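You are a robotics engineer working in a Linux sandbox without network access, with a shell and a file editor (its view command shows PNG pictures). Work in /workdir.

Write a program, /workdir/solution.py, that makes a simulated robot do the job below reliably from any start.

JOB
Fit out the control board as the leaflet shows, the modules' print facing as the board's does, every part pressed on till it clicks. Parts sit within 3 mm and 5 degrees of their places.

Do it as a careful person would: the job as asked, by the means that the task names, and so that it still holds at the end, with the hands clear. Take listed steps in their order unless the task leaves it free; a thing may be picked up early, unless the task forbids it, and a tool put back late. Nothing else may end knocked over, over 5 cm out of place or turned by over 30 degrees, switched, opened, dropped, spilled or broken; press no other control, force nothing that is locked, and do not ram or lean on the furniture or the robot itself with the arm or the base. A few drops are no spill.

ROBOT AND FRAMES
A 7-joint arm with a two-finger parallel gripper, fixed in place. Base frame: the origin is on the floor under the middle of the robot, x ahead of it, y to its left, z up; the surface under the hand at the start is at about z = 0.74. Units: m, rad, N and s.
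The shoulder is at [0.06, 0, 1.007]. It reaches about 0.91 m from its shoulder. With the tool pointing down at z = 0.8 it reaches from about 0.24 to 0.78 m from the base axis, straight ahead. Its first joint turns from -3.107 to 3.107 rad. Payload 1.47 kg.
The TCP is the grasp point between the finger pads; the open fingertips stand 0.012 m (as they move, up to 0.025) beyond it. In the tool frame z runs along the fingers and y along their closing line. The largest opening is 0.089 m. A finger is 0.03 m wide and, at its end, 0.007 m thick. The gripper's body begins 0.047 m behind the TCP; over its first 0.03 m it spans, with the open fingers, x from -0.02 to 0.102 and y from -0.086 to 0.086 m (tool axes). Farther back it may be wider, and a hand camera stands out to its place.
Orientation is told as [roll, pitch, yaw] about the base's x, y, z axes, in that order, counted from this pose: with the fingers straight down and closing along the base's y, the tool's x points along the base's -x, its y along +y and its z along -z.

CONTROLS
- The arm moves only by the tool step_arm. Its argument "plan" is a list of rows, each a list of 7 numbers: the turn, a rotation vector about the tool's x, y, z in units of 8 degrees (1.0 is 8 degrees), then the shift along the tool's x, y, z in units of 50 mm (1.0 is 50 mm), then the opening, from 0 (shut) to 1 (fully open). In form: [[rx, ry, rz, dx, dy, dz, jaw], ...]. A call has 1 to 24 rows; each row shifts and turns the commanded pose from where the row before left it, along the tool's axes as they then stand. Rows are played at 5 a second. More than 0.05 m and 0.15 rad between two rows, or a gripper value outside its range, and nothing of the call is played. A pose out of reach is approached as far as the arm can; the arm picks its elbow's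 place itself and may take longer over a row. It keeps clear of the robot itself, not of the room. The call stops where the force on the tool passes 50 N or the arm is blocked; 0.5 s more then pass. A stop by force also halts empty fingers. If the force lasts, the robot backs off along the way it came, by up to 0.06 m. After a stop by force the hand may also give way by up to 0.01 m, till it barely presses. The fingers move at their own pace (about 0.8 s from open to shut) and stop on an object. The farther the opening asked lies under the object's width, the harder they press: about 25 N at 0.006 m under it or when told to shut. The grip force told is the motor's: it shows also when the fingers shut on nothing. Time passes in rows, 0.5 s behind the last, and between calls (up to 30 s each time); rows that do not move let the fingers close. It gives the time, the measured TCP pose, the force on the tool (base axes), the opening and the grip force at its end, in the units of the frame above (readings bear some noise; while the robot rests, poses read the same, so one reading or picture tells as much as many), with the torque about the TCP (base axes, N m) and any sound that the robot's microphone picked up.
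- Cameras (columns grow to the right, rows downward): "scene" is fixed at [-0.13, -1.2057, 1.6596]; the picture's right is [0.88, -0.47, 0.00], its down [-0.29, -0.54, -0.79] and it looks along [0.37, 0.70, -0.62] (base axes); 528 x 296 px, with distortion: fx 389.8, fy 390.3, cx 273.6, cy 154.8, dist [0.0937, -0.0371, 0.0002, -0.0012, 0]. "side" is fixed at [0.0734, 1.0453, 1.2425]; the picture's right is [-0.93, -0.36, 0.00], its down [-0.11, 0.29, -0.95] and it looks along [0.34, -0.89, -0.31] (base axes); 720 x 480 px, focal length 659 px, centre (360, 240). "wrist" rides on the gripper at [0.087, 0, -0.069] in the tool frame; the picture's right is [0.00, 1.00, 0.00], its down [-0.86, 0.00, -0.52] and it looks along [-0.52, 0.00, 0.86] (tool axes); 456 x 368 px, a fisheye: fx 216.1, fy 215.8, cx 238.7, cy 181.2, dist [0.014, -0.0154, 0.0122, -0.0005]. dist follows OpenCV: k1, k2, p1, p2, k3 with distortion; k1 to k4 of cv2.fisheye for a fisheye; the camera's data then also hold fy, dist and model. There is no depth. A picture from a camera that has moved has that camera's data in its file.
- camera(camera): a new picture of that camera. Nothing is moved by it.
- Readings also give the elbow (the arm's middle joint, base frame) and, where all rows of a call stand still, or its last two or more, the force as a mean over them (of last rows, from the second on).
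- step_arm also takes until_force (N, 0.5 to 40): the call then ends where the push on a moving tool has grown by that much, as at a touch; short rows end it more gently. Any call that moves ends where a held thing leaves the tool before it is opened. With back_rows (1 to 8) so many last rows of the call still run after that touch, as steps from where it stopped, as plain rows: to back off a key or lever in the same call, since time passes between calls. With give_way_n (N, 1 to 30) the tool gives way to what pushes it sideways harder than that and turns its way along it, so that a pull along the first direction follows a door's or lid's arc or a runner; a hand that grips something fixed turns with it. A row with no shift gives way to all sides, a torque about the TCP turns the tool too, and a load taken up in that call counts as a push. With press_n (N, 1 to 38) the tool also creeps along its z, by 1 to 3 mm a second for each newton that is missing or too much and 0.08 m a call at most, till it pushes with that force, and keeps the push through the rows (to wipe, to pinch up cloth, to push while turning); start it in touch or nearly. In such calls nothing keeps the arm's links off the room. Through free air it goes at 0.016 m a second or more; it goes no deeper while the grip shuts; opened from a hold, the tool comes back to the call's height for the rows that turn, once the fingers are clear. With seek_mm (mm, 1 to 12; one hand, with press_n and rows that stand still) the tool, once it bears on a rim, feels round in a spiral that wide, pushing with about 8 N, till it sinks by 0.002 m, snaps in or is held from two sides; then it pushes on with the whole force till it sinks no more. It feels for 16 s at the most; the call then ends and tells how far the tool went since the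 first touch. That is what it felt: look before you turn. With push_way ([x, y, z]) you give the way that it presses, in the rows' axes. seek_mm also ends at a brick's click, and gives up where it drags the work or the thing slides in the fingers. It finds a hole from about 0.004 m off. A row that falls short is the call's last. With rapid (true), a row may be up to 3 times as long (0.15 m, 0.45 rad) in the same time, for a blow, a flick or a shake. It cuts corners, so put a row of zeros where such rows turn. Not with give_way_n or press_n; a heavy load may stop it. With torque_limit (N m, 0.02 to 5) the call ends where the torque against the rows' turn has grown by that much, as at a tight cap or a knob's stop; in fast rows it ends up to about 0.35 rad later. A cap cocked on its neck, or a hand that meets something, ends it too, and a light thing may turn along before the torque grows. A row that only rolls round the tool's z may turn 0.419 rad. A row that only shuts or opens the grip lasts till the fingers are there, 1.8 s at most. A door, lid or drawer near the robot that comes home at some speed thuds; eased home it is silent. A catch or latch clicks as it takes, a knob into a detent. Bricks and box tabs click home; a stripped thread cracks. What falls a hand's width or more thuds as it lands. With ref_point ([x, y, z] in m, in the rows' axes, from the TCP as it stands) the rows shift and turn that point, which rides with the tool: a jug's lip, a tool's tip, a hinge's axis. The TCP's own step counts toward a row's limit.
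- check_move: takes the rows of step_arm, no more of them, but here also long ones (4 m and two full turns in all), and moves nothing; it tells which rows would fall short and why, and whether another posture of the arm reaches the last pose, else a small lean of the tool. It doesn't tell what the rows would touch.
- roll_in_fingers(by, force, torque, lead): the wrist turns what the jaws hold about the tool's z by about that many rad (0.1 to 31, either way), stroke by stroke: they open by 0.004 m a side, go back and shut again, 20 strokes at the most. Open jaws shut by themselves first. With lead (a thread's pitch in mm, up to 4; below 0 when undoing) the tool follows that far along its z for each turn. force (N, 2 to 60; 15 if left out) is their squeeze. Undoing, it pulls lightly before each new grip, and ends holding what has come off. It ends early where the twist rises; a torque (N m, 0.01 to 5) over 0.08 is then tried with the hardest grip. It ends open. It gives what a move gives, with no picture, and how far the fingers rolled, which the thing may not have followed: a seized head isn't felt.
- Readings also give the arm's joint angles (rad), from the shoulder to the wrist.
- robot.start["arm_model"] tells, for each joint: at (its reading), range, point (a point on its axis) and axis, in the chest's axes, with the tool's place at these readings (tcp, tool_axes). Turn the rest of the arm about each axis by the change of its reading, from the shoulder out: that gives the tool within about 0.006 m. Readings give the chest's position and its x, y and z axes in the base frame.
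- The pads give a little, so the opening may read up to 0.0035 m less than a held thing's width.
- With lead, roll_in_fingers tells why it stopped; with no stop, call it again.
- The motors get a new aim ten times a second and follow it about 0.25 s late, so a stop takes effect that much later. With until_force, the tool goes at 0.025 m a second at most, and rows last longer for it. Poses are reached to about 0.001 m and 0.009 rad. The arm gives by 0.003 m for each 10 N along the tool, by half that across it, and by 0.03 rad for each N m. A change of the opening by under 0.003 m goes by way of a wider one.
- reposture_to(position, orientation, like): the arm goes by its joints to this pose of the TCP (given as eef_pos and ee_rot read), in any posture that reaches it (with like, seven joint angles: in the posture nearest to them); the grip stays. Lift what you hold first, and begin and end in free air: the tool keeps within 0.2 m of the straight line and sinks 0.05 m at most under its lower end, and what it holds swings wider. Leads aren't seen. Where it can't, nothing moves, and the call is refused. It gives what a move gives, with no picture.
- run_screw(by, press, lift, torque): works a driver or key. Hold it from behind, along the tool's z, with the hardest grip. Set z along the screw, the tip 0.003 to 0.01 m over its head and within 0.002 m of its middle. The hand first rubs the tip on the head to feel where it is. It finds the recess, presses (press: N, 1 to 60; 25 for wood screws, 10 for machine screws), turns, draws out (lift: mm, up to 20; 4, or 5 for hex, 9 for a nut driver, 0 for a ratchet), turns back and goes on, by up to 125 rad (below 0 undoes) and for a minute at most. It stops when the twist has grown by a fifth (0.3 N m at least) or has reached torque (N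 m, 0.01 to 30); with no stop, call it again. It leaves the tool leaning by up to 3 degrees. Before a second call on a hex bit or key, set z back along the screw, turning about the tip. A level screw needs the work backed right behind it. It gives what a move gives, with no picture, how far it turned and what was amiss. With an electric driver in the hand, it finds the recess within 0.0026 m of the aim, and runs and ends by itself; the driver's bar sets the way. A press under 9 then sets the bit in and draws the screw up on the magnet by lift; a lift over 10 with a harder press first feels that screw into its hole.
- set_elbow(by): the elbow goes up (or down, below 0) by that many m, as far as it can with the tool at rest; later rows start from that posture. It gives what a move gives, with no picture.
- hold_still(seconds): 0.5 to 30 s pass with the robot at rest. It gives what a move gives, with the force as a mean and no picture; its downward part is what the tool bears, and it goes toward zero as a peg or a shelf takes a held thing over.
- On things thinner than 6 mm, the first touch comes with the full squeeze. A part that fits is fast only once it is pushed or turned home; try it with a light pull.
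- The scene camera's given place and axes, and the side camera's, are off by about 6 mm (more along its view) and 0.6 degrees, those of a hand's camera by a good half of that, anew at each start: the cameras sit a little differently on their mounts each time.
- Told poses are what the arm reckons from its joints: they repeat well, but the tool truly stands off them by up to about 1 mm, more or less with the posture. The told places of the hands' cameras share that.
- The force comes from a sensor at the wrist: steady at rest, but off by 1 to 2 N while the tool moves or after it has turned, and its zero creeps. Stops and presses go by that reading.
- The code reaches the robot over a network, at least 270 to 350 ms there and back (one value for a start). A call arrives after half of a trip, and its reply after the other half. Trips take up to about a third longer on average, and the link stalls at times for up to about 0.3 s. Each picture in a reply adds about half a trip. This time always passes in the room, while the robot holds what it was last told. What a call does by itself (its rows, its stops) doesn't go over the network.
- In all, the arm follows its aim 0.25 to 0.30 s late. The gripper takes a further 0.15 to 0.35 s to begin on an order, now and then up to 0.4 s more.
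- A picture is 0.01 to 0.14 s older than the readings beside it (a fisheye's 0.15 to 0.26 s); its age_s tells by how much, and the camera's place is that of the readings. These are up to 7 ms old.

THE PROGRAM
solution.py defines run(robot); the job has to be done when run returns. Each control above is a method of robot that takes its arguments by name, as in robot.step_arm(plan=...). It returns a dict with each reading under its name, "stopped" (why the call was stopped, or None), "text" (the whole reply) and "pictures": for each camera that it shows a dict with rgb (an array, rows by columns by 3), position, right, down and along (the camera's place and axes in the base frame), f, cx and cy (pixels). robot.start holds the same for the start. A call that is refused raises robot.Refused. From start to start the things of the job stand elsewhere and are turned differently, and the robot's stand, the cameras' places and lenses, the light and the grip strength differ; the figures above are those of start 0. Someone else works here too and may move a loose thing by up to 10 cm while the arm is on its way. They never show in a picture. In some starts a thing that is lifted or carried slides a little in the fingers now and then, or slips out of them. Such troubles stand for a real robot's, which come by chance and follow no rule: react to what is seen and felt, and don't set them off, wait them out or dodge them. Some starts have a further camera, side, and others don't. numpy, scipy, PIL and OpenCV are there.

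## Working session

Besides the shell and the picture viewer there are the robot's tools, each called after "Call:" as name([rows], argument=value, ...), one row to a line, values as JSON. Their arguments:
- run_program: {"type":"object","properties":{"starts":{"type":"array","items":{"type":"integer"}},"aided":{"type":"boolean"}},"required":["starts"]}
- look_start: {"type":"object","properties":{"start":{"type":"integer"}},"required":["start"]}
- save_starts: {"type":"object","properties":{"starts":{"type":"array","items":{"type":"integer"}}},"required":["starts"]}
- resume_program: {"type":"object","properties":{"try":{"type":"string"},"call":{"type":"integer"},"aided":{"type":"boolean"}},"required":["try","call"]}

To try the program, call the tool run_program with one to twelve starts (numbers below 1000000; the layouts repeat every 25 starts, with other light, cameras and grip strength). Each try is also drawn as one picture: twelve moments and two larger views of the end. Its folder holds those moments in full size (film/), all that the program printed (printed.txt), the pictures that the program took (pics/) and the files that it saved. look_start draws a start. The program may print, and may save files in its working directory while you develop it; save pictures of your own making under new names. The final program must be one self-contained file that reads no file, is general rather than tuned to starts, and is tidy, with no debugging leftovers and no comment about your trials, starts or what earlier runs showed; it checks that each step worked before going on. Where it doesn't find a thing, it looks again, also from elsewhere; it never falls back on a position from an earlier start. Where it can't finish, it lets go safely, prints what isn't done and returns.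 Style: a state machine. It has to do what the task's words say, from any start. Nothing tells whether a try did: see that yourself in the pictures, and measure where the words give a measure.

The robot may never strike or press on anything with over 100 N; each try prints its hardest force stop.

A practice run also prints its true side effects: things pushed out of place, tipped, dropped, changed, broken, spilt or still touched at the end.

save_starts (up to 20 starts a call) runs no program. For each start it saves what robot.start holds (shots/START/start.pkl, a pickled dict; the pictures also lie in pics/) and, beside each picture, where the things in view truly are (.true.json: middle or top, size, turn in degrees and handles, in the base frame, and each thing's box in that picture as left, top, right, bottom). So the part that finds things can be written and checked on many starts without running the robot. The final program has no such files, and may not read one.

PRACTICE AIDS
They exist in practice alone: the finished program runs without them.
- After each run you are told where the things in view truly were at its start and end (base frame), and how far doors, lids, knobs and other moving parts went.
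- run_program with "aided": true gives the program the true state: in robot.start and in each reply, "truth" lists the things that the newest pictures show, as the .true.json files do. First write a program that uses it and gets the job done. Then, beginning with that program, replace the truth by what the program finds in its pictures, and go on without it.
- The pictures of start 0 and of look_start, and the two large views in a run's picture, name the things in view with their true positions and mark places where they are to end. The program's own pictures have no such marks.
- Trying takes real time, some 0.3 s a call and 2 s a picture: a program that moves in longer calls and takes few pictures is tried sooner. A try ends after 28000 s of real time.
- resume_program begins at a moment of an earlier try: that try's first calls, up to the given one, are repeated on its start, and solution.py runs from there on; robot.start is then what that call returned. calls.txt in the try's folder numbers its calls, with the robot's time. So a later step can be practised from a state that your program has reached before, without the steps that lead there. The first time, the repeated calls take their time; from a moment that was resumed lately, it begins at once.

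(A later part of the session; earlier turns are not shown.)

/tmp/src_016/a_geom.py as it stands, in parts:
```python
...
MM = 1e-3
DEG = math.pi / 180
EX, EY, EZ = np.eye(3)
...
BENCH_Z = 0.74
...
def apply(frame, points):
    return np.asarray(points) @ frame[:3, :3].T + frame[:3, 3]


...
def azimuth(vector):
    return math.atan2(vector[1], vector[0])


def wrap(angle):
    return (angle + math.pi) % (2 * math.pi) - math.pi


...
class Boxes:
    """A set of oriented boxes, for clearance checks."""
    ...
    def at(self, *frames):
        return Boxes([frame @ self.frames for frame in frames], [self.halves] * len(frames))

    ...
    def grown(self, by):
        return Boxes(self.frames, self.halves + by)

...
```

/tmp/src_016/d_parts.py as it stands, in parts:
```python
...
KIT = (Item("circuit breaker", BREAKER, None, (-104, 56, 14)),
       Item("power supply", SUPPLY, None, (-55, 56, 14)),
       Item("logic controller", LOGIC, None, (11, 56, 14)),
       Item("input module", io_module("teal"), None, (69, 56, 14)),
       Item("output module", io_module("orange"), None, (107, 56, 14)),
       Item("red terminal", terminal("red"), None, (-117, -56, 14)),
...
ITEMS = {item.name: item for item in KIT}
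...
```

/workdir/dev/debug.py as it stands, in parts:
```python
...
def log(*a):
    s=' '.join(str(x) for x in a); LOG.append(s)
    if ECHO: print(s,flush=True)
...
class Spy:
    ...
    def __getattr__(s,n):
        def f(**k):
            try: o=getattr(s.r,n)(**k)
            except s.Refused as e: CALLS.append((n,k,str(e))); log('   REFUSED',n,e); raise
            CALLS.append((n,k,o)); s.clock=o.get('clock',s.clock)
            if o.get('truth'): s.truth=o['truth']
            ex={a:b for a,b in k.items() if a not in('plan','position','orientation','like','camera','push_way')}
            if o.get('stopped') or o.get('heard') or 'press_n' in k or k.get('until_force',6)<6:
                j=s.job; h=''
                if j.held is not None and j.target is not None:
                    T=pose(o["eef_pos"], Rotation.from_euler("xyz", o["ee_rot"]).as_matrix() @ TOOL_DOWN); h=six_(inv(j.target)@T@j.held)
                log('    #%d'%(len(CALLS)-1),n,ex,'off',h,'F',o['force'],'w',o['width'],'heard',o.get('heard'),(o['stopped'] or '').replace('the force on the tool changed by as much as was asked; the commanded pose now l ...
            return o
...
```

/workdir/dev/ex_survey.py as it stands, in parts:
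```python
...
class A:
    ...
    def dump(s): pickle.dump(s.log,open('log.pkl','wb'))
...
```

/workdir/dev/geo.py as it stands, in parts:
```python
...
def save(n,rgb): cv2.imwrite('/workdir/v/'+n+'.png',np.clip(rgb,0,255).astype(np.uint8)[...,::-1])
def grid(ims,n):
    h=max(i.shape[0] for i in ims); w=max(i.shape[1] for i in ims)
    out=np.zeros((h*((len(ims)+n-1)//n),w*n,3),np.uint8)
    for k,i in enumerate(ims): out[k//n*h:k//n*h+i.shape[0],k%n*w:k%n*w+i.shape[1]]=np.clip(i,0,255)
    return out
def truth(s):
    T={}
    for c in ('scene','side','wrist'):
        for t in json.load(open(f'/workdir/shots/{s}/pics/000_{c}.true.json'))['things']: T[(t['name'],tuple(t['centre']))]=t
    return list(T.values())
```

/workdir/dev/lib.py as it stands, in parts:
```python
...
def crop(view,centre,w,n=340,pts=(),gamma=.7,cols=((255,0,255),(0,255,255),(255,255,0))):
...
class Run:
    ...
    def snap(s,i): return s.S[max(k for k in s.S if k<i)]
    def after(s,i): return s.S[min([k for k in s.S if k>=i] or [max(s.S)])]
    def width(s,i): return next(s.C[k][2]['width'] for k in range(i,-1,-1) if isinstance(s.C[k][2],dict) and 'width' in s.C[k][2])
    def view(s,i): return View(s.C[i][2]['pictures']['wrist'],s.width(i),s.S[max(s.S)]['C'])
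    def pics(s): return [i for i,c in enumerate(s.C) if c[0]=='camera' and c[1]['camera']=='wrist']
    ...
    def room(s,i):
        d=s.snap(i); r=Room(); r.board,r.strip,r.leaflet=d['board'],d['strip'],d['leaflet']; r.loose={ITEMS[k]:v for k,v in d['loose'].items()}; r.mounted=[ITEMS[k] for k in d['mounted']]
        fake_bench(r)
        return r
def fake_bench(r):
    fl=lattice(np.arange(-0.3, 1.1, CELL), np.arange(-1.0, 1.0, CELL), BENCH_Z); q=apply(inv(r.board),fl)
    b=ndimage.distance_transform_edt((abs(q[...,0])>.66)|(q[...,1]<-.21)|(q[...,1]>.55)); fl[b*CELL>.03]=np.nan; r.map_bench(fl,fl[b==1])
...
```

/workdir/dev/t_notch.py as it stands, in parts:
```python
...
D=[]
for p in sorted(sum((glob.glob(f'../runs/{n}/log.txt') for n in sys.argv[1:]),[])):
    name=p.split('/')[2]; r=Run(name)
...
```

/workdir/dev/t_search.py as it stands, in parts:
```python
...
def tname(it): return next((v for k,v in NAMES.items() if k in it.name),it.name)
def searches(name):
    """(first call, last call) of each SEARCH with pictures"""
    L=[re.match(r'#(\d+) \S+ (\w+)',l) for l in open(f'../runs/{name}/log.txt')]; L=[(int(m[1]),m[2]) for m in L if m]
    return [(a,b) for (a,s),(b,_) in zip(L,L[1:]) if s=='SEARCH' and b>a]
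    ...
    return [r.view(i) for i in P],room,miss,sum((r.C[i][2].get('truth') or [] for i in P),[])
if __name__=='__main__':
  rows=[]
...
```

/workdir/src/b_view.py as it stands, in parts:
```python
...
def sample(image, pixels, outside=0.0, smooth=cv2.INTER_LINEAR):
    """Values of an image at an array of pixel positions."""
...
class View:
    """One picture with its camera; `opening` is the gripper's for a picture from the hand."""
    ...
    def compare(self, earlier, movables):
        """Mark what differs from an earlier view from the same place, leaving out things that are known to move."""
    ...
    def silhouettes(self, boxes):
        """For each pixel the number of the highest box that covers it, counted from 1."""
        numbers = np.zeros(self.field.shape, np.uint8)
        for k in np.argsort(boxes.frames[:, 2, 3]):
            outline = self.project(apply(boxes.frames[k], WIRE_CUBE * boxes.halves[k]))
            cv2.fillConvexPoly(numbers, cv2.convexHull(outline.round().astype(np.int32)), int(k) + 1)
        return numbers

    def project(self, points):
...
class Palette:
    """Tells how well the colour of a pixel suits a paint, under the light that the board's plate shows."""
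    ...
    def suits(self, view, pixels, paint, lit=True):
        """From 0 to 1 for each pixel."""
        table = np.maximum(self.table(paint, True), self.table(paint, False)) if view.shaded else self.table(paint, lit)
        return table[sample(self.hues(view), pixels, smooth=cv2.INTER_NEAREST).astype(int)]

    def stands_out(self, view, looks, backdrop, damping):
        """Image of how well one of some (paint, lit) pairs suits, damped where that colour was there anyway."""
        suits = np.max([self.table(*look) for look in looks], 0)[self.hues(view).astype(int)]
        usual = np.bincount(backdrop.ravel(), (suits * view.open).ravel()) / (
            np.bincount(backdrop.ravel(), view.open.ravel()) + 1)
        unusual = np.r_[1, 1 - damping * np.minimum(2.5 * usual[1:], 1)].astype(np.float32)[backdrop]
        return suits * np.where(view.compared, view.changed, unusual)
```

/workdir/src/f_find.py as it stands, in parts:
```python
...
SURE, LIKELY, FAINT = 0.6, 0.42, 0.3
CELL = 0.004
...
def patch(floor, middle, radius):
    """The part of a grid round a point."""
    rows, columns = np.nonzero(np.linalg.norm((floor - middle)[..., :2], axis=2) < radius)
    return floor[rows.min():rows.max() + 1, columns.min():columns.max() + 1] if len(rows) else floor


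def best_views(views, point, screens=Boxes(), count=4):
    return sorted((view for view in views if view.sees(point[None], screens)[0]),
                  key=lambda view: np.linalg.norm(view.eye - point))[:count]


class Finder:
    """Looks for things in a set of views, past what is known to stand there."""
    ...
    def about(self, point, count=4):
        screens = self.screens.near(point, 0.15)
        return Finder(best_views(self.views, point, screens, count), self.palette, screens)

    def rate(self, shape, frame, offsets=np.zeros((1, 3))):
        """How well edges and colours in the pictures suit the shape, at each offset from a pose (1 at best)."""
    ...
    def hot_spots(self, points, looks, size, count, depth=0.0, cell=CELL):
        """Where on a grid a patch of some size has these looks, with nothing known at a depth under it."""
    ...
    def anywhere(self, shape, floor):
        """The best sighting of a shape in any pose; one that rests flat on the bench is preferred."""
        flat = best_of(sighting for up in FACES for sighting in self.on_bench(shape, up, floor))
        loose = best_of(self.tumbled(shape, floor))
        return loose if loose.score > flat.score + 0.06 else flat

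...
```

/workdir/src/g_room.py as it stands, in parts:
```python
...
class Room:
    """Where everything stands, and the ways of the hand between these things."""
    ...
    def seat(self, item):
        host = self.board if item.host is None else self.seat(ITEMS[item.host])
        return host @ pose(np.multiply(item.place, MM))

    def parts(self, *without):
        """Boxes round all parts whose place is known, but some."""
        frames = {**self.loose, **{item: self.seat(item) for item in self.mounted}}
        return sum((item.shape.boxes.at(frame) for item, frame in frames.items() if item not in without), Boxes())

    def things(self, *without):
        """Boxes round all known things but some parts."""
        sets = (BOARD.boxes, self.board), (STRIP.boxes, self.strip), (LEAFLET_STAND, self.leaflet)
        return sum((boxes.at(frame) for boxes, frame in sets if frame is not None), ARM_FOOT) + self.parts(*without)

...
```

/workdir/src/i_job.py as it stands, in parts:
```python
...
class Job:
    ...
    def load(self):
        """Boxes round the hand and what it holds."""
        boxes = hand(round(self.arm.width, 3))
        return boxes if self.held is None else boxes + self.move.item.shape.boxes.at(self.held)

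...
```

Call:
run_program(starts=[5,7,9,11], aided=true)

```text
start 5: the program ran to its end; ended at 2609 s after 1237 calls; force stops 0; side effects: board fuse on the floor; picture: runs/017_start5/film.png
truly, at the start (base frame, m): circuit breaker middle [0.631, -0.288, 0.775], turned -70.0 degrees; power supply middle [0.496, -0.713, 0.776], turned 128.0 degrees; logic controller middle [0.3, -0.39, 0.771], turned 108.0 degrees; input module middle [0.559, -0.634, 0.769], turned 121.0 degrees; output module middle [0.524, -0.565, 0.769], turned 89.0 degrees; terminal block middle [0.408, 0.184, 0.762], turned 125.0 degrees; terminal block middle [0.414, -0.758, 0.762], turned -43.0 degrees; terminal block middle [0.469, 0.035, 0.762], turned 112.0 degrees; fuse base middle [0.292, 0.152, 0.756], turned -109.0 degrees; relay base middle [0.653, 0.029, 0.754], turned -96.0 degrees; relay base middle [0.381, -0.023, 0.754], turned 107.0 degrees; button board middle [0.315, -0.605, 0.76], turned -47.0 degrees; terminal plug middle [0.493, -0.029, 0.752], turned 93.0 degrees; terminal plug middle [0.316, -0.077, 0.752], turned -103.0 degrees; memory module middle [0.465, 0.217, 0.755], turned -180.0 degrees; relay middle [0.317, -0.025, 0.76], turned -92.0 degrees
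truly, at the end (base frame, m): circuit breaker middle [0.506, -0.197, 0.789], turned -90.0 degrees; power supply middle [0.506, -0.246, 0.79], turned -90.0 degrees; logic controller middle [0.506, -0.312, 0.785], turned -90.0 degrees; input module middle [0.506, -0.37, 0.783], turned -90.0 degrees; output module middle [0.506, -0.408, 0.783], turned -90.0 degrees; terminal block middle [0.394, -0.183, 0.776], turned -90.0 degrees; terminal block middle [0.394, -0.209, 0.776], turned -90.0 degrees; terminal block middle [0.394, -0.235, 0.776], turned -90.0 degrees; fuse base middle [0.394, -0.262, 0.77], turned -90.0 degrees; relay base middle [0.653, 0.029, 0.754], turned -96.0 degrees; relay base middle [0.381, -0.023, 0.754], turned 107.0 degrees; button board middle [0.314, -0.606, 0.76], turned -45.0 degrees; terminal plug middle [0.493, -0.029, 0.752], turned 93.0 degrees; terminal plug middle [0.316, -0.077, 0.752], turned -103.0 degrees; memory module middle [0.465, 0.217, 0.755], turned -180.0 degrees; relay middle [0.317, -0.025, 0.76], turned -92.0 degrees
mounted 9 clock 2609.2 real 3197 {'SURVEY': 9, 'SEARCH': 36, 'APPROACH': 40, 'SET_DOWN': 18, 'RETRY': 1}

start 7: the program ran to its end; ended at 2620 s after 1090 calls; force stops 0; side effects: none; picture: runs/017_start7/film.png
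truly, at the start (base frame, m): circuit breaker middle [0.487, 0.452, 0.775], turned 120.0 degrees; power supply middle [0.626, 0.067, 0.776], turned 130.0 degrees; logic controller middle [0.798, 0.153, 0.771], turned 131.0 degrees; input module middle [0.442, 0.048, 0.769], turned 131.0 degrees; output module middle [0.701, 0.039, 0.769], turned 53.0 degrees; terminal block middle [0.098, 0.523, 0.762], turned -62.0 degrees; terminal block middle [0.714, -0.159, 0.762], turned -125.0 degrees; terminal block middle [0.168, 0.428, 0.762], turned -129.0 degrees; fuse base middle [0.428, 0.652, 0.756], turned -80.0 degrees; relay base middle [0.204, 0.369, 0.754], turned 151.0 degrees; relay base middle [0.193, 0.285, 0.754], turned 32.0 degrees; button board middle [0.549, -0.056, 0.76], turned -33.0 degrees; terminal plug middle [0.395, 0.701, 0.752], turned 2.0 degrees; terminal plug middle [0.332, 0.182, 0.752], turned -79.0 degrees; memory module middle [0.146, 0.515, 0.755], turned 124.0 degrees; relay middle [0.136, 0.709, 0.76], turned 168.0 degrees
truly, at the end (base frame, m): circuit breaker middle [0.426, 0.36, 0.789], turned -45.0 degrees; power supply middle [0.46, 0.326, 0.79], turned -45.0 degrees; logic controller middle [0.507, 0.279, 0.785], turned -45.0 degrees; input module middle [0.549, 0.238, 0.783], turned -45.0 degrees; output module middle [0.575, 0.211, 0.783], turned -45.0 degrees; terminal block middle [0.337, 0.291, 0.776], turned -45.0 degrees; terminal block middle [0.355, 0.273, 0.776], turned -46.0 degrees; terminal block middle [0.193, 0.052, 0.055], turned -44.0 degrees; fuse base middle [0.428, 0.652, 0.756], turned -80.0 degrees; relay base middle [0.221, 0.52, 0.754], turned -107.0 degrees; relay base middle [0.32, 0.421, 0.754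], turned 59.0 degrees; button board middle [0.601, -0.04, 0.76], turned 176.0 degrees; terminal plug middle [0.395, 0.701, 0.752], turned 2.0 degrees; terminal plug middle [0.602, 0.061, 0.752], turned -83.0 degrees; memory module middle [0.146, 0.515, 0.755], turned 124.0 degrees; relay middle [0.136, 0.709, 0.76], turned 168.0 degrees
mounted 7 clock 2619.3 real 3307 {'SURVEY': 1, 'APPROACH': 52, 'SEARCH': 18, 'SET_DOWN': 28, 'RETRY': 2}

start 9: the program ran to its end; ended at 2630 s after 1142 calls; force stops 0; side effects: board breaker on the floor; picture: runs/017_start9/film.png
truly, at the start (base frame, m): circuit breaker middle [0.338, 0.087, 0.775], turned 123.0 degrees; power supply middle [0.542, -0.22, 0.776], turned 119.0 degrees; logic controller middle [0.417, -0.339, 0.771], turned 17.0 degrees; input module middle [0.633, -0.309, 0.769], turned 177.0 degrees; output module middle [0.669, -0.48, 0.769], turned 174.0 degrees; terminal block middle [0.498, 0.303, 0.762], turned -44.0 degrees; terminal block middle [0.451, -0.452, 0.762], turned -59.0 degrees; terminal block middle [0.406, 0.314, 0.762], turned -72.0 degrees; fuse base middle [0.404, 0.412, 0.756], turned 89.0 degrees; relay base middle [0.74, 0.403, 0.754], turned -178.0 degrees; relay base middle [0.438, 0.204, 0.754], turned 98.0 degrees; button board middle [0.388, -0.255, 0.76], turned -91.0 degrees; terminal plug middle [0.335, 0.164, 0.752], turned 105.0 degrees; terminal plug middle [0.663, 0.066, 0.752], turned -16.0 degrees; memory module middle [0.672, 0.139, 0.755], turned -140.0 degrees; relay middle [0.67, 0.282, 0.76], turned 28.0 degrees
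truly, at the end (base frame, m): circuit breaker middle [0.531, -0.335, 0.025], turned -89.0 degrees; power supply middle [0.556, 0.055, 0.79], turned -90.0 degrees; logic controller middle [0.556, -0.011, 0.785], turned -90.0 degrees; input module middle [0.556, -0.07, 0.783], turned -90.0 degrees; output module middle [0.556, -0.108, 0.783], turned -90.0 degrees; terminal block middle [0.488, 0.323, 0.762], turned -100.0 degrees; terminal block middle [0.451, -0.452, 0.762], turned -59.0 degrees; terminal block middle [0.406, 0.314, 0.762], turned -72.0 degrees; fuse base middle [0.404, 0.412, 0.756], turned 89.0 degrees; relay base middle [0.74, 0.403, 0.754], turned -178.0 degrees; relay base middle [0.421, 0.208, 0.754], turned 85.0 degrees; button board middle [0.388, -0.255, 0.76], turned -91.0 degrees; terminal plug middle [0.335, 0.164, 0.752], turned 105.0 degrees; terminal plug middle [0.663, 0.066, 0.752], turned -16.0 degrees; memory module middle [0.672, 0.139, 0.755], turned -140.0 degrees; relay middle [0.67, 0.282, 0.76], turned 28.0 degrees
mounted 4 clock 2629.6 real 3082 {'SURVEY': 1, 'SEARCH': 18, 'APPROACH': 60, 'SET_DOWN': 41, 'RETRY': 2}

start 11: the program ran to its end; ended at 2618 s after 1154 calls; force stops 0; side effects: none; picture: runs/017_start11/film.png
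truly, at the start (base frame, m): circuit breaker middle [0.369, 0.358, 0.775], turned 150.0 degrees; power supply middle [0.408, 0.123, 0.776], turned -16.0 degrees; logic controller middle [0.775, -0.063, 0.771], turned -93.0 degrees; input module middle [0.549, 0.003, 0.769], turned 63.0 degrees; output module middle [0.756, 0.082, 0.769], turned -47.0 degrees; terminal block middle [0.274, 0.437, 0.762], turned -32.0 degrees; terminal block middle [0.721, 0.146, 0.762], turned -25.0 degrees; terminal block middle [0.304, 0.247, 0.762], turned -90.0 degrees; fuse base middle [0.179, 0.366, 0.756], turned -66.0 degrees; relay base middle [0.285, 0.331, 0.754], turned -151.0 degrees; relay base middle [0.122, 0.472, 0.754], turned -50.0 degrees; button board middle [0.905, -0.024, 0.76], turned -106.0 degrees; terminal plug middle [0.323, 0.48, 0.752], turned 111.0 degrees; terminal plug middle [0.617, 0.419, 0.752], turned -5.0 degrees; memory module middle [0.404, 0.589, 0.755], turned 21.0 degrees; relay middle [0.413, 0.421, 0.76], turned -98.0 degrees
truly, at the end (base frame, m): circuit breaker middle [0.496, 0.361, 0.789], turned -45.0 degrees; power supply middle [0.531, 0.326, 0.79], turned -45.0 degrees; logic controller middle [0.578, 0.279, 0.785], turned -45.0 degrees; input module middle [0.619, 0.238, 0.783], turned -45.0 degrees; output module middle [0.646, 0.211, 0.783], turned -45.0 degrees; terminal block middle [0.408, 0.291, 0.776], turned -45.0 degrees; terminal block middle [0.426, 0.272, 0.776], turned -45.0 degrees; terminal block middle [0.445, 0.254, 0.776], turned -45.0 degrees; fuse base middle [0.464, 0.235, 0.77], turned -45.0 degrees; relay base middle [0.488, 0.211, 0.768], turned -45.0 degrees; relay base middle [0.517, 0.182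, 0.768], turned -45.0 degrees; button board middle [0.557, 0.142, 0.774], turned -45.0 degrees; terminal plug middle [0.315, 0.494, 0.747], turned 128.0 degrees; terminal plug middle [0.617, 0.419, 0.752], turned -4.0 degrees; memory module middle [0.404, 0.589, 0.755], turned 21.0 degrees; relay middle [0.416, 0.423, 0.76], turned -100.0 degrees
mounted 12 clock 2618.3 real 3157 {'SURVEY': 1, 'APPROACH': 55, 'SEARCH': 18, 'SET_DOWN': 26}
```

```bash
cd /workdir/dev; sed -i 's/x\[:420\]/x[:520]/' D; ./D '017*'; grep -h ASSIST ../runs/017*/log.txt
```

```text
== 017_start11
circuit breaker: 22M DROP .84 51t1 65M DROP .00 ASSIST 96t1 112M DROP .60 141t1 155M OK
power supply: 174M DROP .56 ASSIST 204t1 221M DROP .78 251t2 267t1 286M DROP .00 ASSIST 316t1 330t1 347M OK
logic controller: 363t0 377M DROP .82 405t2 421t1 pf .81 440t1 454M DROP .77 482t2 499t1 517M DROP .77 545t2 560t1 574M OK
output module: 609M pf .80 630M DROP .00 ASSIST 658t1 672t1 690M OK
yellow terminal: 749M DROP .43 778t1 792t1 810M OK
fuse base: 828M DROP -outpu .72 input.42 input.75 873t1 894M OK
button board: 951t0 966M DROP .64 994t1 1011M DROP .71 1040t2 1057t1 1076M DROP .73 1105t2 1119t1 1138M OK
== 017_start5
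 S fuse .75 fuse .86
circuit breaker: 30M DROP .40 ASSIST 61t1 77M DROP .62 ASSIST 106t1 121M DROP .83 152t1 167M SLIP tf .68 196M R OK
power supply: 217t0 232M DROP .74 262t1 277M DROP .63 ASSIST 309t1 324t1 339M DROP .78 368t1 382t1 397M OK
logic controller: 415M miss .21 ASSIST 440M DROP -fuse .00 fuse.44 ASSIST 469M DROP .79 500t2 515t1 532M DROP -fuse .46 fuse.39 ASSIST fuse.30 nt S fuse.52 fuse.36 nt S fuse.33 fuse.35 nt S fuse.47 fuse.41 nt S fuse.21 fuse.21 nt S fuse.42 fuse.39 nt S fuse.32 fuse.31 nt S fuse.19 fuse.47 nt fuse.47 nt fuse.42 nt fuse.43 nt fuse.39 nt S fuse.34 fuse.69 nt 941t1 956t1 970M OK
yellow terminal: 1102M DROP .79 1132t1 .82 1162t1 1182M OK
fuse base: 1200M pf .88 1219M OK
== 017_start7
circuit breaker: 22M SLIP tf .84 48t1 63M DROP -fuse .31 fuse.78 ASSIST 95t1 110M DROP .53 ASSIST 142t1 156t1 172M DROP .32 ASSIST 200t1 216M OK
power supply: 232M DROP .00 ASSIST 262t1 277M DROP -relay .75 relay.61 306t1 321M DROP .75 351t1 365M OK
logic controller: 382t0 398M DROP .88 426t1 442M DROP .00 ASSIST 474t1 489M DROP -fuse .87 fuse.77 519t2 535t1 pf .84 551t1 569M OK
input module: 588M SLIP tf -outpu .00 outpu.00 ASSIST outpu.75 633t1 648t1 663M DROP .71 ASSIST 691t1 706M SLIP tf .00 ASSIST 733t1 748M R R OK
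output module: 786M SLIP tf .82 812M DROP .41 ASSIST 842t1 859M OK
yellow terminal: 917M DROP .00 ASSIST
output plug: 945t0
cream relay base: 960t0
black relay base: 975t0
button board: 989t0
cream relay base: 1006t0 1020t0 1034t0 1048t0 1062t0 1076t0
== 017_start9
 S relay.60 relay.63
circuit breaker: 28M DROP .00 ASSIST
input module: 59t0
power supply: 73t0 87t0 101t0 115t0 129t0 143t0 157t0 171t0 185t0 199t0 213t0 227t0 241t0 255t0 269t0 283t0 297t0 311t0 325t0 339t0 353t0 367t0 381t0 395t0 409t0 423t0 437t0 SLIP .78 462t0 476M DROP .76 504t2 519t1 535M DROP -cream -red t -input .81 input.74 cream.89 red t.39 red t.75 581t1 SLIP -red t .78 red t.69 606t1 621M SLIP .73 647t1 662M DROP .58 ASSIST 692t1 706M R .00 ASSIST 736M miss .00 ASSIST 762M miss .00 ASSIST 788M R OK
logic controller: 813M DROP .78 843t2 858t1 873M DROP .60 ASSIST 906t1 922t1 938M DROP -outpu .81 input.00 input.80 977t1 993M OK
output module: 1043t0 SLIP tf .71 1069t2 SLIP .68 1094t2 1108t1 1122M OK
    ASSIST circuit breaker [0.499, 0.544, 0.765] 90 0.76 [ 0.3 -0.4 -0.2]
    ASSIST power supply [0.426, 0.293, 0.783] 90 0.58 [ 0.7 -0.4 -2. ]
    ASSIST power supply [0.523, 0.134, 0.783] 99 0.68 [ 0.4 -0.9 -0.1]
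    ASSIST output module [0.642, 0.124, 0.767] 96 0.53 [ 0.5 -0.4 -0.6]
    ASSIST circuit breaker [0.393, -0.309, 0.784] 90 0.55 [0.3 0.9 0.6]
    ASSIST circuit breaker [0.26, -0.53, 0.765] 90 0.82 [0.7 0.6 0.9]
    ASSIST power supply [0.6, -0.366, 0.771] 101 0.78 [ 0.4  1.4 -0.3]
    ASSIST logic controller [0.376, -0.39, 0.787] 10 0.68 [-0.6  1.3  0.3]
    ASSIST logic controller [0.259, -0.288, 0.771] 0 0.90 [-0.1  0.   0.6]
    ASSIST logic controller [0.533, -0.329, 0.794] 96 0.65 [-0.1  1.   0.6]
    ASSIST circuit breaker [0.621, 0.377, 0.758] 90 0.70 [-1.  -1.3  0.2]
    ASSIST circuit breaker [0.575, 0.1, 0.764] 104 0.76 [-0.7 -0.6  0.4]
    ASSIST circuit breaker [0.467, -0.041, 0.765] 90 0.78 [-0.8 -0.   0.6]
    ASSIST power supply [0.494, 0.296, 0.784] 90 0.65 [-1.1  0.1 -0.7]
    ASSIST logic controller [0.686, 0.072, 0.775] 90 0.00 [-0.8 -0.6 -0.1]
    ASSIST input module [0.614, 0.157, 0.763] 90 0.47 [-0.6 -0.3  0.1]
    ASSIST input module [0.638, 0.39, 0.761] 90 0.75 [-1.  -0.7  0.1]
    ASSIST input module [0.32, 0.087, 0.755] 90 0.69 [-0.1 -0.1  0.4]
    ASSIST output module [0.396, 0.205, 0.775] 102 0.45 [-0.1 -0.9 -0.4]
    ASSIST yellow terminal [0.193, 0.052, 0.055] 90 0.00 [ 5.4  3.7 -4.1]
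    ASSIST circuit breaker [0.531, -0.335, 0.025] 90 0.00 [2.9 8.5 2.9]
    ASSIST power supply [0.549, -0.05, 0.785] 90 0.57 [-0.4 -0.1 -0.4]
    ASSIST power supply [0.554, 0.055, 0.791] 4 0.55 [-0.1 -0.6  0.2]
    ASSIST power supply [0.553, 0.055, 0.792] 5 0.55 [-0.5  0.7 -0.2]
    ASSIST power supply [0.552, 0.055, 0.793] 6 0.55 [-2.3  0.8 -0.5]
    ASSIST logic controller [0.651, -0.084, 0.781] 103 0.70 [-0.1  0.5  0. ]
```

```bash
cd /workdir/dev; cat > mkcases.py <<'EOF'
exec(open('t_search.py').read().split("if __name__")[0])
os.makedirs('cases',exist_ok=True)
for d in sorted(glob.glob('../runs/%s/calls.pkl'%sys.argv[1])):
    n=d.split('/')[2]; r=Run(n); first=r.pics()[:11]
    k0=min(k for k,s in r.S.items() if len(s['loose'])==18)
    for a,b in searches(n):
        P=[i for i in r.pics() if a<i<=b]; room=r.room(a+1); miss=sorted([it for it in KIT if it not in room.loose and it not in room.mounted],key=lambda i:-np.prod(i.shape.half))
        if not P: continue
        known=np.array([apply(f,o.shape.middle) for o,f in room.loose.items()]+[apply(room.seat(o),o.shape.middle) for o in room.mounted])
        for it in miss:
            tr=[t for i in P for t in r.C[i][2].get('truth') or [] if t['name']==tname(it) and np.linalg.norm(known-t['centre'],axis=1).min()>.008 and t['centre'][2]>.7]
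            if tr: break
        if not tr: continue
        def pic(i): return (r.C[i][2]['pictures']['wrist'],r.width(i))
        def ref(i):
            q=[j for j in first if np.linalg.norm(np.subtract(pic(i)[0]['position'],pic(j)[0]['position']))<.008 and np.dot(pic(i)[0]['right'],pic(j)[0]['right'])>.999]
            return pic(q[0]) if q and a>k0 else None
        hint=[l for l in open(f'../runs/{n}/log.txt').read().split('#%d '%a)[0].split('\n') if 'LOSE '+it.name in l]
        spot=np.r_[np.array(re.findall(r'-?\d+\.\d*',hint[-1].split('[')[1]),float)[:2]*MM,BENCH_Z] if hint else np.r_[tr[-1]['centre'][:2],BENCH_Z]
        pickle.dump(dict(name=f'{n}:{a}',item=it.name,pics=[(pic(i),ref(i)) for i in P],snap=r.snap(a+1),first=r.S[k0]['loose'],truth=tr[-1],spot=spot,after=r.after(b)['loose'].get(it.name)),open(f'cases/{n}_{a:04d}.pkl','wb'))
EOF
cat > cs.py <<'EOF'
exec(open('lib.py').read())
class Case:
    def __init__(s,f):
        if not f.endswith('.pkl'): f=glob.glob('cases/'+f+'.pkl')[0]
        d=pickle.load(open(f,'rb')); s.__dict__.update(d); s.name=f[6:-4].replace('_start','s'); s.item=ITEMS[s.item]; s.shape=s.item.shape; n=s.snap
        r=s.room=Room(); r.board,r.strip,r.leaflet=n['board'],n['strip'],n['leaflet']; r.loose={ITEMS[k]:v for k,v in n['loose'].items()}; r.mounted=[ITEMS[k] for k in n['mounted']]; fake_bench(r)
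        s.pal=Palette(*n['pal']); s.V=[]; s.R=[]; s.c=np.array(s.truth['centre']); s.firstparts=sum((ITEMS[k].shape.boxes.at(v) for k,v in s.first.items()),Boxes())
        for p,q in s.pics:
            v=View(*p,n['C']); s.V.append(v); s.R.append(q and View(*q,n['C']))
            if q: v.compare(s.R[-1],(s.firstparts+r.parts()).grown(.002))
        s.f=Finder(s.V,s.pal,r.things())
def cases(pat='*'): return sorted(glob.glob('cases/%s.pkl'%pat.replace('s','_start')))
def get(n): return Case(cases(n)[0])
EOF
cat > t_cs.py <<'EOF'
exec(open('cs.py').read())
from multiprocessing import Pool
def one(f):
    c=Case(f); d=np.linalg.norm((c.c-c.spot)[:2])
    if d>.15: return 'far',c.name,''
    t=time.process_time(); s=c.f.anywhere(c.shape,patch(c.room.floor,c.spot,.16)); t=time.process_time()-t
    e=np.linalg.norm(apply(s.frame,c.shape.middle)-c.c) if s.frame is not None else 9; tl=abs(np.arccos(np.clip(s.frame[2,2],-1,1))/DEG-c.truth['tilt']) if e<9 else 0
    dy=wrap(c.truth['yaw']*DEG-azimuth(s.frame[:3,0]))/DEG if e<9 else 0
    ref=c.f.about(c.c+.01*EZ).rate(c.shape,c.after)[0] if c.after is not None else 0
    k='ok' if e<.005 and tl<12 and s.score>LIKELY else 'BAD'
    return k,c.name,'%s d%.0f tilt%d score %.2f ref %.2f err %.0f dtilt %.0f dyaw %.0f %.0fs'%(c.item.name[:8],d/MM,c.truth['tilt'],s.score,ref,e/MM,tl,dy,t)
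if __name__=='__main__':
    R=Pool(2).map(one,sum((cases(p) for p in sys.argv[1:]),[]),1); print(Counter(r[0] for r in R))
    for r in R:
        if r[0]=='BAD' or os.environ.get('ALL') and r[2]: print(*r)
EOF
export OMP_NUM_THREADS=1; python mkcases.py '017*'; ls cases | wc -l; time python t_cs.py '017*'
```

```text
67
Counter({'ok': 37, 'BAD': 16, 'far': 14})
BAD 017s11_0187 power su d94 tilt90 score 0.56 ref 0.59 err 10 dtilt 21 dyaw 166 6s
BAD 017s11_0299 power su d97 tilt99 score 0.00 ref 0.70 err 32 dtilt 9 dyaw -19 5s
BAD 017s11_0642 output m d127 tilt96 score 0.00 ref 0.52 err 14 dtilt 6 dyaw -50 3s
BAD 017s5_0043 circuit  d79 tilt90 score 0.40 ref 0.53 err 10 dtilt 55 dyaw 180 3s
BAD 017s5_0292 power su d68 tilt101 score 0.63 ref 0.76 err 7 dtilt 11 dyaw 3 5s
BAD 017s5_0425 logic co d77 tilt10 score 0.00 ref 0.70 err 9000 dtilt 0 dyaw 0 6s
BAD 017s5_0546 logic co d26 tilt96 score 0.46 ref 0.66 err 8 dtilt 8 dyaw -107 9s
BAD 017s7_0246 power su d100 tilt90 score 0.00 ref 0.65 err 9000 dtilt 0 dyaw 0 6s
BAD 017s7_0601 input mo d104 tilt90 score 0.00 ref 0.46 err 9000 dtilt 0 dyaw 0 2s
BAD 017s7_0675 input mo d142 tilt90 score 0.71 ref 0.74 err 6 dtilt 0 dyaw 179 4s
BAD 017s7_0825 output m d115 tilt102 score 0.41 ref 0.45 err 7 dtilt 8 dyaw -73 2s
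BAD 017s9_0549 power su d106 tilt90 score 0.52 ref 0.81 err 19 dtilt 0 dyaw 91 5s
BAD 017s9_0720 power su d2 tilt4 score 0.00 ref 0.53 err 219 dtilt 176 dyaw -169 3s
BAD 017s9_0746 power su d2 tilt5 score 0.00 ref 0.53 err 236 dtilt 85 dyaw 3 4s
BAD 017s9_0772 power su d1 tilt6 score 0.00 ref 0.53 err 217 dtilt 174 dyaw -79 3s
BAD 017s9_0889 logic co d148 tilt103 score 0.60 ref 0.70 err 4 dtilt 17 dyaw -34 6s
real	2m13.164s
user	4m18.349s
sys	0m1.752s
```

```bash
cd /workdir/dev; cat > t_cv.py <<'EOF'
exec(open('cs.py').read())
rows=[]
for n in sys.argv[1:]:
    c=get(n); sh=c.shape
    fl=patch(c.room.floor,c.spot,.16); space = fl[::2, ::2, None] + np.arange(min(sh.half), 0.09 + min(sh.half), 2 * CELL)[:, None] * EZ
    looks=[(sh.body.paint, lit) for lit in (True, False)]
    H=c.f.hot_spots(space,looks,np.mean(sh.half),3,cell=2*CELL); print(n,[(h-c.c)/MM for h in H])
    vs=sorted([v for v in c.V if v.compared is not False],key=lambda v:np.linalg.norm(v.eye-c.c))[:2]
    for v in c.V[1:2]+vs:
        rows.append(crop(v,c.c,.18,210,[np.array(H).reshape(-1,3)]))
        w=copy.copy(v); so=c.pal.stands_out(v,looks,v.silhouettes(c.f.screens.grown(MM)),.7)
        w.rgb=np.dstack([so*255,v.changed*v.compared*np.ones_like(so)*150,(1-v.compared*np.ones_like(so))*120]).astype(np.float32); rows.append(crop(w,c.c,.18,210,gamma=1))
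save('a',grid(rows,6))
EOF
python t_cv.py 017s11_0187 017s5_0425 017s7_0246 017s7_0601 017s9_0720 017s5_0043
```

```text
017s11_0187 [array([18., -9., -4.]), array([ 2., -1., 20.])]
017s5_0425 [array([  4., -38., -22.]), array([-12.,  18., -22.]), array([12., 10., 66.])]
017s7_0246 [array([-10., -20., -21.]), array([-90.,  28., -21.])]
017s7_0601 [array([-10.,  11.,  -8.])]
017s9_0720 [array([-22.,  -7., -28.])]
017s5_0043 [array([ 7.,  1., 30.])]
```

View /workdir/v/a.png

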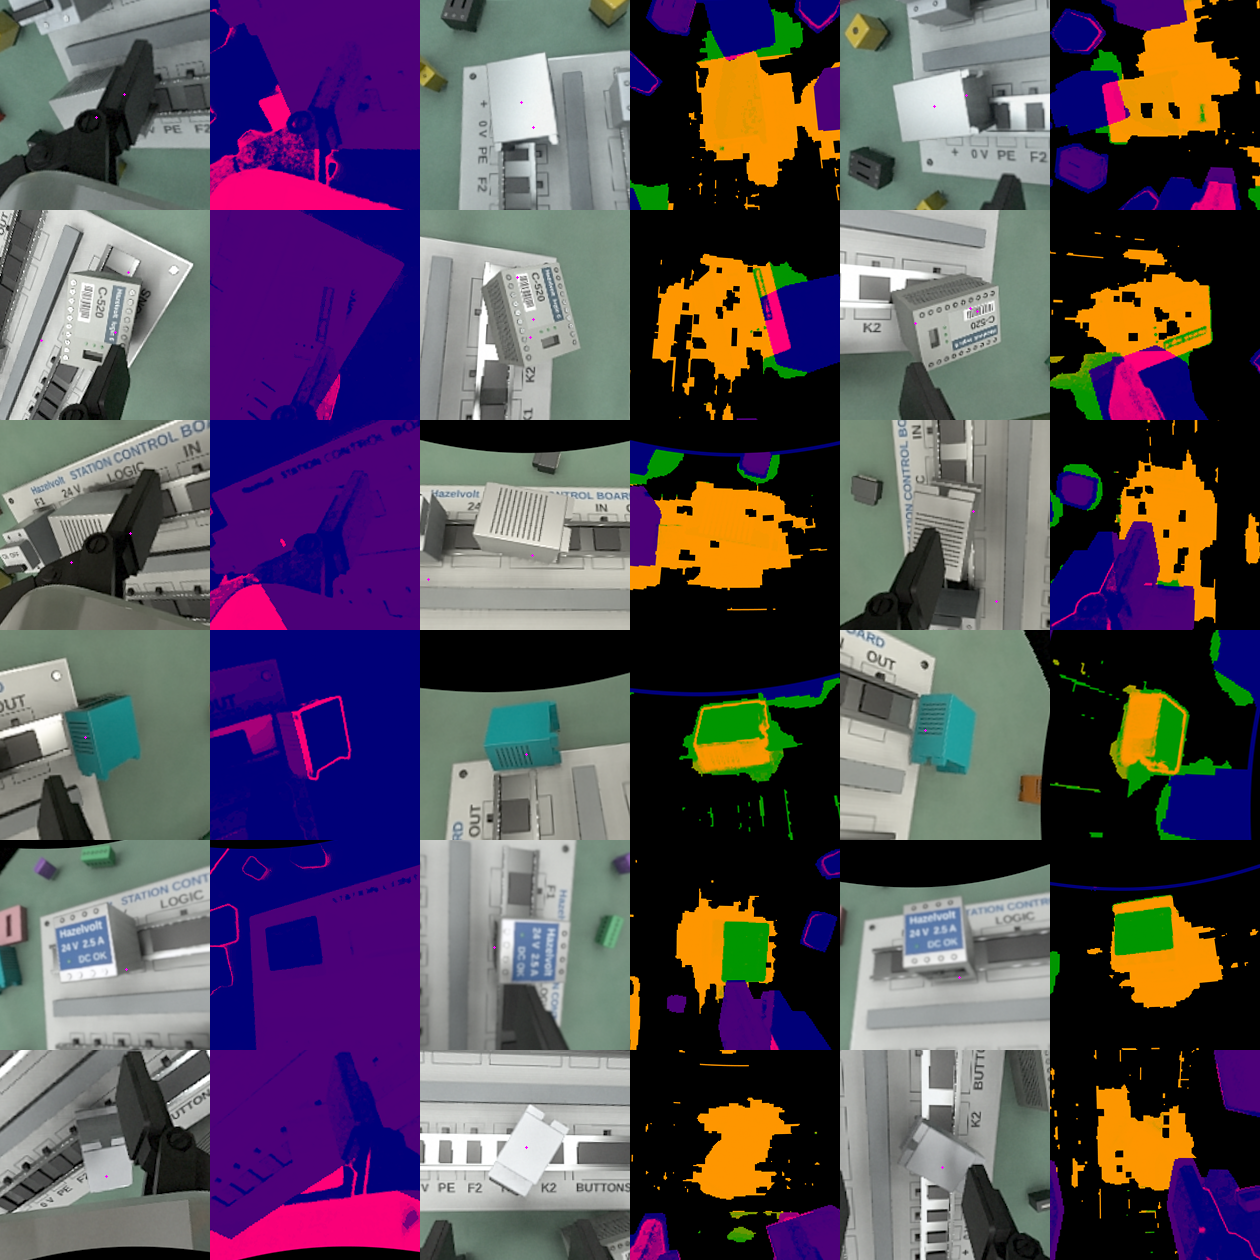

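```bash
cd /workdir/dev; W=200 ./L 017_start9 '#706' 44 | grep -v -e ' seat ' -e anywhere -e LOSE -e SEARCH; W=200 ./L 017_start5 '#415' 8;  W=200 ./L 017_start5 '#196' 22 | grep -v ' seat '; W=200 ./L 017_start7 '#748' 30 | grep -v ' seat '
```

```text
#706 1632s APPROACH power supply MOUNT w50 o66 lean0 at [540. -260. 797.2]
 #709 part True 0.78 [-0.3 1.8 0. 0. 0. 0.5] TRUE d[-0.3 0.1 0.5] yaw-0 tilt0
 #711 part True 0.66 [-0.2 -0.1 0. 0. 0. 0.2] TRUE d[-0.1 0.2 0.5] yaw-0 tilt0
 grasp w 0.0499 20.6 CARRY
 #716 hold 0.55 [-0.6 0.1 -0.1 -0.2 0.1 0.1] TRUE d[1. 0.2 -0.4] yaw0 tilt0
 #717 {until_force: 6.0} off [-1. 0.9 41.5 -0.3 0. -0.1] F [1.0, 0.1, 2.1] w 0.0367 heard None stopped in row 5: touch
#717 1661s RETRY 
 ASSIST power supply [0.554, 0.055, 0.791] 4 0.55 [-0.1 -0.6 0.2]
#736 1692s APPROACH power supply MOUNT w50 o66 lean-3 at [552. 55.4 812.8]
 #738 part True 0.50 [-0.3 -0.6 0.1 0. 0. 0.3] TRUE d[-0.3 0.7 -0.3] yaw-0 tilt4
 #740 part True 0.36 [-0.4 -0. 0. -0. -0. -0. ] TRUE d[0.1 0.7 -0.3] yaw-0 tilt4
 #743 {until_force: 10} off [1.8 -0.7 5.1 4.8 -2.7 0.1] F [-1.9, -0.2, 3.9] w 0.0499 heard None stopped in row 2: touch
 #744 {until_force: 6.0} off [1.6 -0.6 3.8 4.6 -2.6 0.1] F [-0.3, 0.2, 0.2] w 0.0499 heard None stopped in row 1: touch
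 grasp w 0.0655 0.1 CHOOSE
 ASSIST power supply [0.553, 0.055, 0.792] 5 0.55 [-0.5 0.7 -0.2]
#762 1744s APPROACH power supply MOUNT w50 o66 lean-0 at [550.6 55.7 813.4]
 #764 part True 0.51 [0.8 -0. 0. -0. 0. 0.1] TRUE d[-0.2 0.5 0.1] yaw-0 tilt5
 #766 part True 0.59 [-0.4 0. -0. 0. -0. -0.1] TRUE d[0.3 0.5 0.1] yaw-0 tilt5
 #769 {until_force: 10} off [0. -0.5 4.6 4.7 -0.3 0.3] F [-0.7, -0.5, 2.6] w 0.0499 heard None stopped in row 2: touch
 grasp w 0.0655 0.0 CHOOSE
 ASSIST power supply [0.552, 0.055, 0.793] 6 0.55 [-2.3 0.8 -0.5]
#788 1794s APPROACH power supply MOUNT w50 o66 lean-0 at [548.2 56.1 833.7]
 #790 part True 0.49 [-0.2 -0.1 0. -0. -0. -1.1] TRUE d[1. 2.4 0.4] yaw1 tilt6
 #792 part True 0.39 [-0.2 0.3 -0. 0. 0. 0.6] TRUE d[1.2 2.1 0.4] yaw0 tilt6
 grasp w 0.0508 20.7 CARRY
 #797 hold 0.57 [0.1 0.1 -0.2 0. 0.1 -0. ] TRUE d[0.2 2.6 -0.7] yaw0 tilt4
 #799 hold 0.46 [-0.5 0. -0.1 0.1 0.1 -0. ] TRUE d[0.9 2.3 -0.5] yaw0 tilt4
 #801 {press_n: 16} off [0.7 6. 3.1 0.4 -0.3 0.1] F [1.2, -0.2, 13.4] w 0.0499 heard None 
 #802 {press_n: 23} off [0.2 4.7 -6.2 0.3 -0.2 0.1] F [0.3, -0.4, 13.7] w 0.0499 heard None 
#802 1831s RETRY 
 #806 hold 0.50 [-0.2 0.2 11.4 -0.2 1.8 0.1] TRUE d[0.1 -0.2 0.8] yaw0 tilt1
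 #808 hold 0.63 [-0.3 -0.1 -0. -0.1 0.1 0.1] TRUE d[0.7 -0.2 0.2] yaw-0 tilt1
#415 945s APPROACH logic controller MOUNT w50 o66 lean0 at [299.5 -389.5 787.1]
 #417 part True 0.86 [-0.3 -0.1 0. 0. 0. -0.2] TRUE d[-0.3 -0.3 0.5] yaw0 tilt0
 #419 part True 0.78 [0.4 0.2 0. 0. 0. 0.4] TRUE d[-0.8 -0.4 0.5] yaw-0 tilt0
 #422 {until_force: 10} off [82. -120.8 19. 0.3 -0.6 -161.9] F [0.2, -0.6, 0.8] w 0.0499 heard None stopped in row 14: touch
 #423 {until_force: 6.0} off [80.1 -123. 18.7 0.2 0.1 -161.8] F [-0.4, 0.0, 3.0] w 0.0499 heard None stopped in row 1: touch
 LOSE logic controller [299.3 -389.4 787.1]
 grasp w 0.0655 0.1 CHOOSE
#425 970s SEARCH 
 anywhere logic controller 0.21 (array([231.1, -309.8, 775. ]), up, array([1., 0., 0.]))
#196 432s APPROACH circuit breaker MOUNT w50 o66 lean0 at [554.1 -191.7 786.8]
 #198 part True 0.56 [-0.4 0.2 -0. 0. -0. -0.2] TRUE d[-0.2 1.3 0.4] yaw0 tilt0
 #200 part True 0.43 [-0.2 0.4 -0. 0. -0. -0.3] TRUE d[0. 0.9 0.4] yaw0 tilt0
 grasp w 0.0499 27.5 CARRY
 #205 hold 0.60 [-0.3 0.2 -0.4 -0.2 0.1 -0. ] TRUE d[1.5 -0. -1.1] yaw-0 tilt0
 #206 {until_force: 6.0} off [0.7 -0.3 33.2 -0. -0. -0.1] F [1.0, -0.7, -3.4] w 0.0499 heard None stopped in row 5: touch
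#206 464s RETRY 
 #210 hold 0.33 [1.5 0.2 -14.2 -0. -2.4 -0. ] TRUE d[-0.1 0.3 -14.2] yaw-0 tilt1
 #212 hold 0.46 [-2.2 -0.1 -13.1 0.2 1.4 -0. ] TRUE d[1. -0.5 -0.3] yaw0 tilt2
 #214 {press_n: 16} off [1.1 0.1 1.4 -0.4 -0.1 0. ] F [-7.1, 3.4, 15.9] w 0.0499 heard snap 
#217 483s APPROACH power supply REGRIP t0 w50 o66 lean30 at [491.4 -706.7 803.7]
 #219 part True 0.82 [0.2 0.7 0. 0. 0. 0.5] TRUE d[-0.3 -0.4 0.5] yaw-0 tilt0
 #221 part True 0.62 [-0.1 -0.5 0. 0. 0. 0.2] TRUE d[-0.2 0.1 0.5] yaw-1 tilt0
 grasp w 0.0499 27.4 CARRY
#226 508s SET_DOWN 
 #227 hold 0.70 [1.4 0.1 -0.7 -0.1 0.2 -0. ] TRUE d[-1.5 0.9 0.7] yaw0 tilt0
 #229 hold 0.71 [-0.1 0. -0. -0. 0.1 -0. ] TRUE d[-1.3 0.6 0.6] yaw0 tilt0
 #230 {until_force: 3.0} off [-0.6 1.2 0.1 0.1 -0.1 0. ] F [-0.2, 0.3, -2.4] w 0.0499 heard None stopped in row 11: touch
#232 521s APPROACH power supply MOUNT w50 o66 lean0 at [460. 120. 797.2]
 #234 part True 0.69 [-1. 0.6 0. 0. 0. 0.1] TRUE d[-0.6 0.9 0.5] yaw0 tilt0
#748 1794s APPROACH input module MOUNT w50 o66 lean0 at [600. 40. 783.2]
 #750 part True 0.67 [-2.1 -0.9 0. 0. 0. -0.1] TRUE d[0.6 -0.7 0.5] yaw-179 tilt0
 #752 part True 0.69 [1. 0. 0. 0. 0. 0.5] TRUE d[-0.4 -0.8 0.5] yaw-180 tilt0
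 grasp w 0.0499 28.6 CARRY
 #758 hold 0.72 [-0.7 0.5 0.2 0. 0.3 -0. ] TRUE d[-0.5 0.4 -0.5] yaw-180 tilt0
 #760 hold 0.67 [-0. 0.1 0. -0. 0.2 0. ] TRUE d[-0.5 0. -0.5] yaw180 tilt1
 #762 {press_n: 16} off [0.4 1.2 6.1 0.3 -0.1 -0. ] F [-6.3, -3.1, 15.3] w 0.0499 heard None 
 #764 {press_n: 16, seek_mm: 3} off [-1. 1.4 5.6 1.4 -2.2 1.1] F [4.2, -3.4, 6.2] w 0.0499 heard None 
#764 1849s RETRY 
 #768 hold 0.75 [-0.2 -0.1 0.1 -0. 0.1 0. ] TRUE d[0.4 0.1 -0.6] yaw180 tilt0
 #770 hold 0.69 [-0.1 0. 0. -0. 0.1 0. ] TRUE d[-0.6 0.1 -0.4] yaw180 tilt0
 #772 {press_n: 16} off [0.5 1.1 6. 0.3 -0.3 -0.1] F [-5.8, -3.1, 15.2] w 0.0499 heard None 
 #774 {press_n: 16, seek_mm: 3} off [-1.2 1.3 5.1 3.4 -0.8 -0.6] F [-1.8, 1.7, 6.9] w 0.0499 heard None 
#774 1882s RETRY 
 #779 hold 0.69 [-0.1 -0.1 -0.1 0. 0. -0. ] TRUE d[0.7 0.8 -0.2] yaw-0 tilt1
 #781 hold 0.79 [0.2 0.1 -5. 0. -0. -0. ] TRUE d[0.9 0.9 0.5] yaw0 tilt1
 #783 {press_n: 16} off [1.9 0.3 0.6 0. -0.1 -0. ] F [-7.2, -4.5, 14.7] w 0.0499 heard snap 
#786 1906s APPROACH output module MOUNT w50 o66 lean0 at [710.4 21.1 783.2]
 #788 part True 0.71 [-0.2 -0.2 0. 0. 0. 0.1] TRUE d[1.2 0.4 0.5] yaw-0 tilt0
 #790 part True 0.68 [0.4 0.5 0. 0. 0. 0.4] TRUE d[0.8 -0.1 0.5] yaw-1 tilt0
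 grasp w 0.0499 27.7 CARRY
 #794 reposture_to {} off [153.7 -10.4 107.5 0.2 0.1 -177.5] F [-2.1, 1.3, -0.8] w 0.0 heard thud the held thing left the tool; the commanded pose is now the measured one
 travel False 1 [574.4 211.1 898.3]
 LOSE output module [675.8 95. 861.4]
#796 1931s SEARCH 
```

```bash
cd /workdir/dev; export PYTHONPATH=/workdir/dev OMP_NUM_THREADS=1; python - <<'EOF'
exec(open('cs.py').read())
# colours of teal / other tops across cameras: saturation spread
r=Run('017_start7'); print([ (k,v) for k,v in r.C[r.pics()[0]][2].items() if k not in('pictures','truth','text')])
for n in sorted(glob.glob('../runs/01[457]*/calls.pkl')):
    r=Run(n.split('/')[2]); k0=min(k for k,s in r.S.items() if len(s['loose'])>=17); L=r.S[k0]['loose']; V=[r.view(i) for i in r.pics()[:11]]; out=[]
    for nm,p in (('input module',(-.009,0,.0571)),('output module',(-.009,0,.0571)),('red terminal',(0,.0085,.0431)),('blue terminal',(0,.0085,.0431)),('yellow terminal',(0,.0085,.0431)),('memory module',(0,0,.0307))):
        P=apply(L[nm],p); v=best_views(V,P)[0]; px=v.project(P[None]); out.append('%s %.1f'%((sample(v.rgb,px)[0]*r.pal.gain).round().astype(int),r.pal.suits(v,px,ITEMS[nm].shape.body.paint)[0]))
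    print(r.name[-7:],*out)
EOF
```

```text
Traceback (most recent call last):
  File "<stdin>", line 1, in <module>
  File "<string>", line 1, in <module>
  File "<string>", line 2, in <module>
  File "/workdir/src/a_geom.py", line 9, in <module>
    import cv2
ModuleNotFoundError: No module named 'cv2'
```

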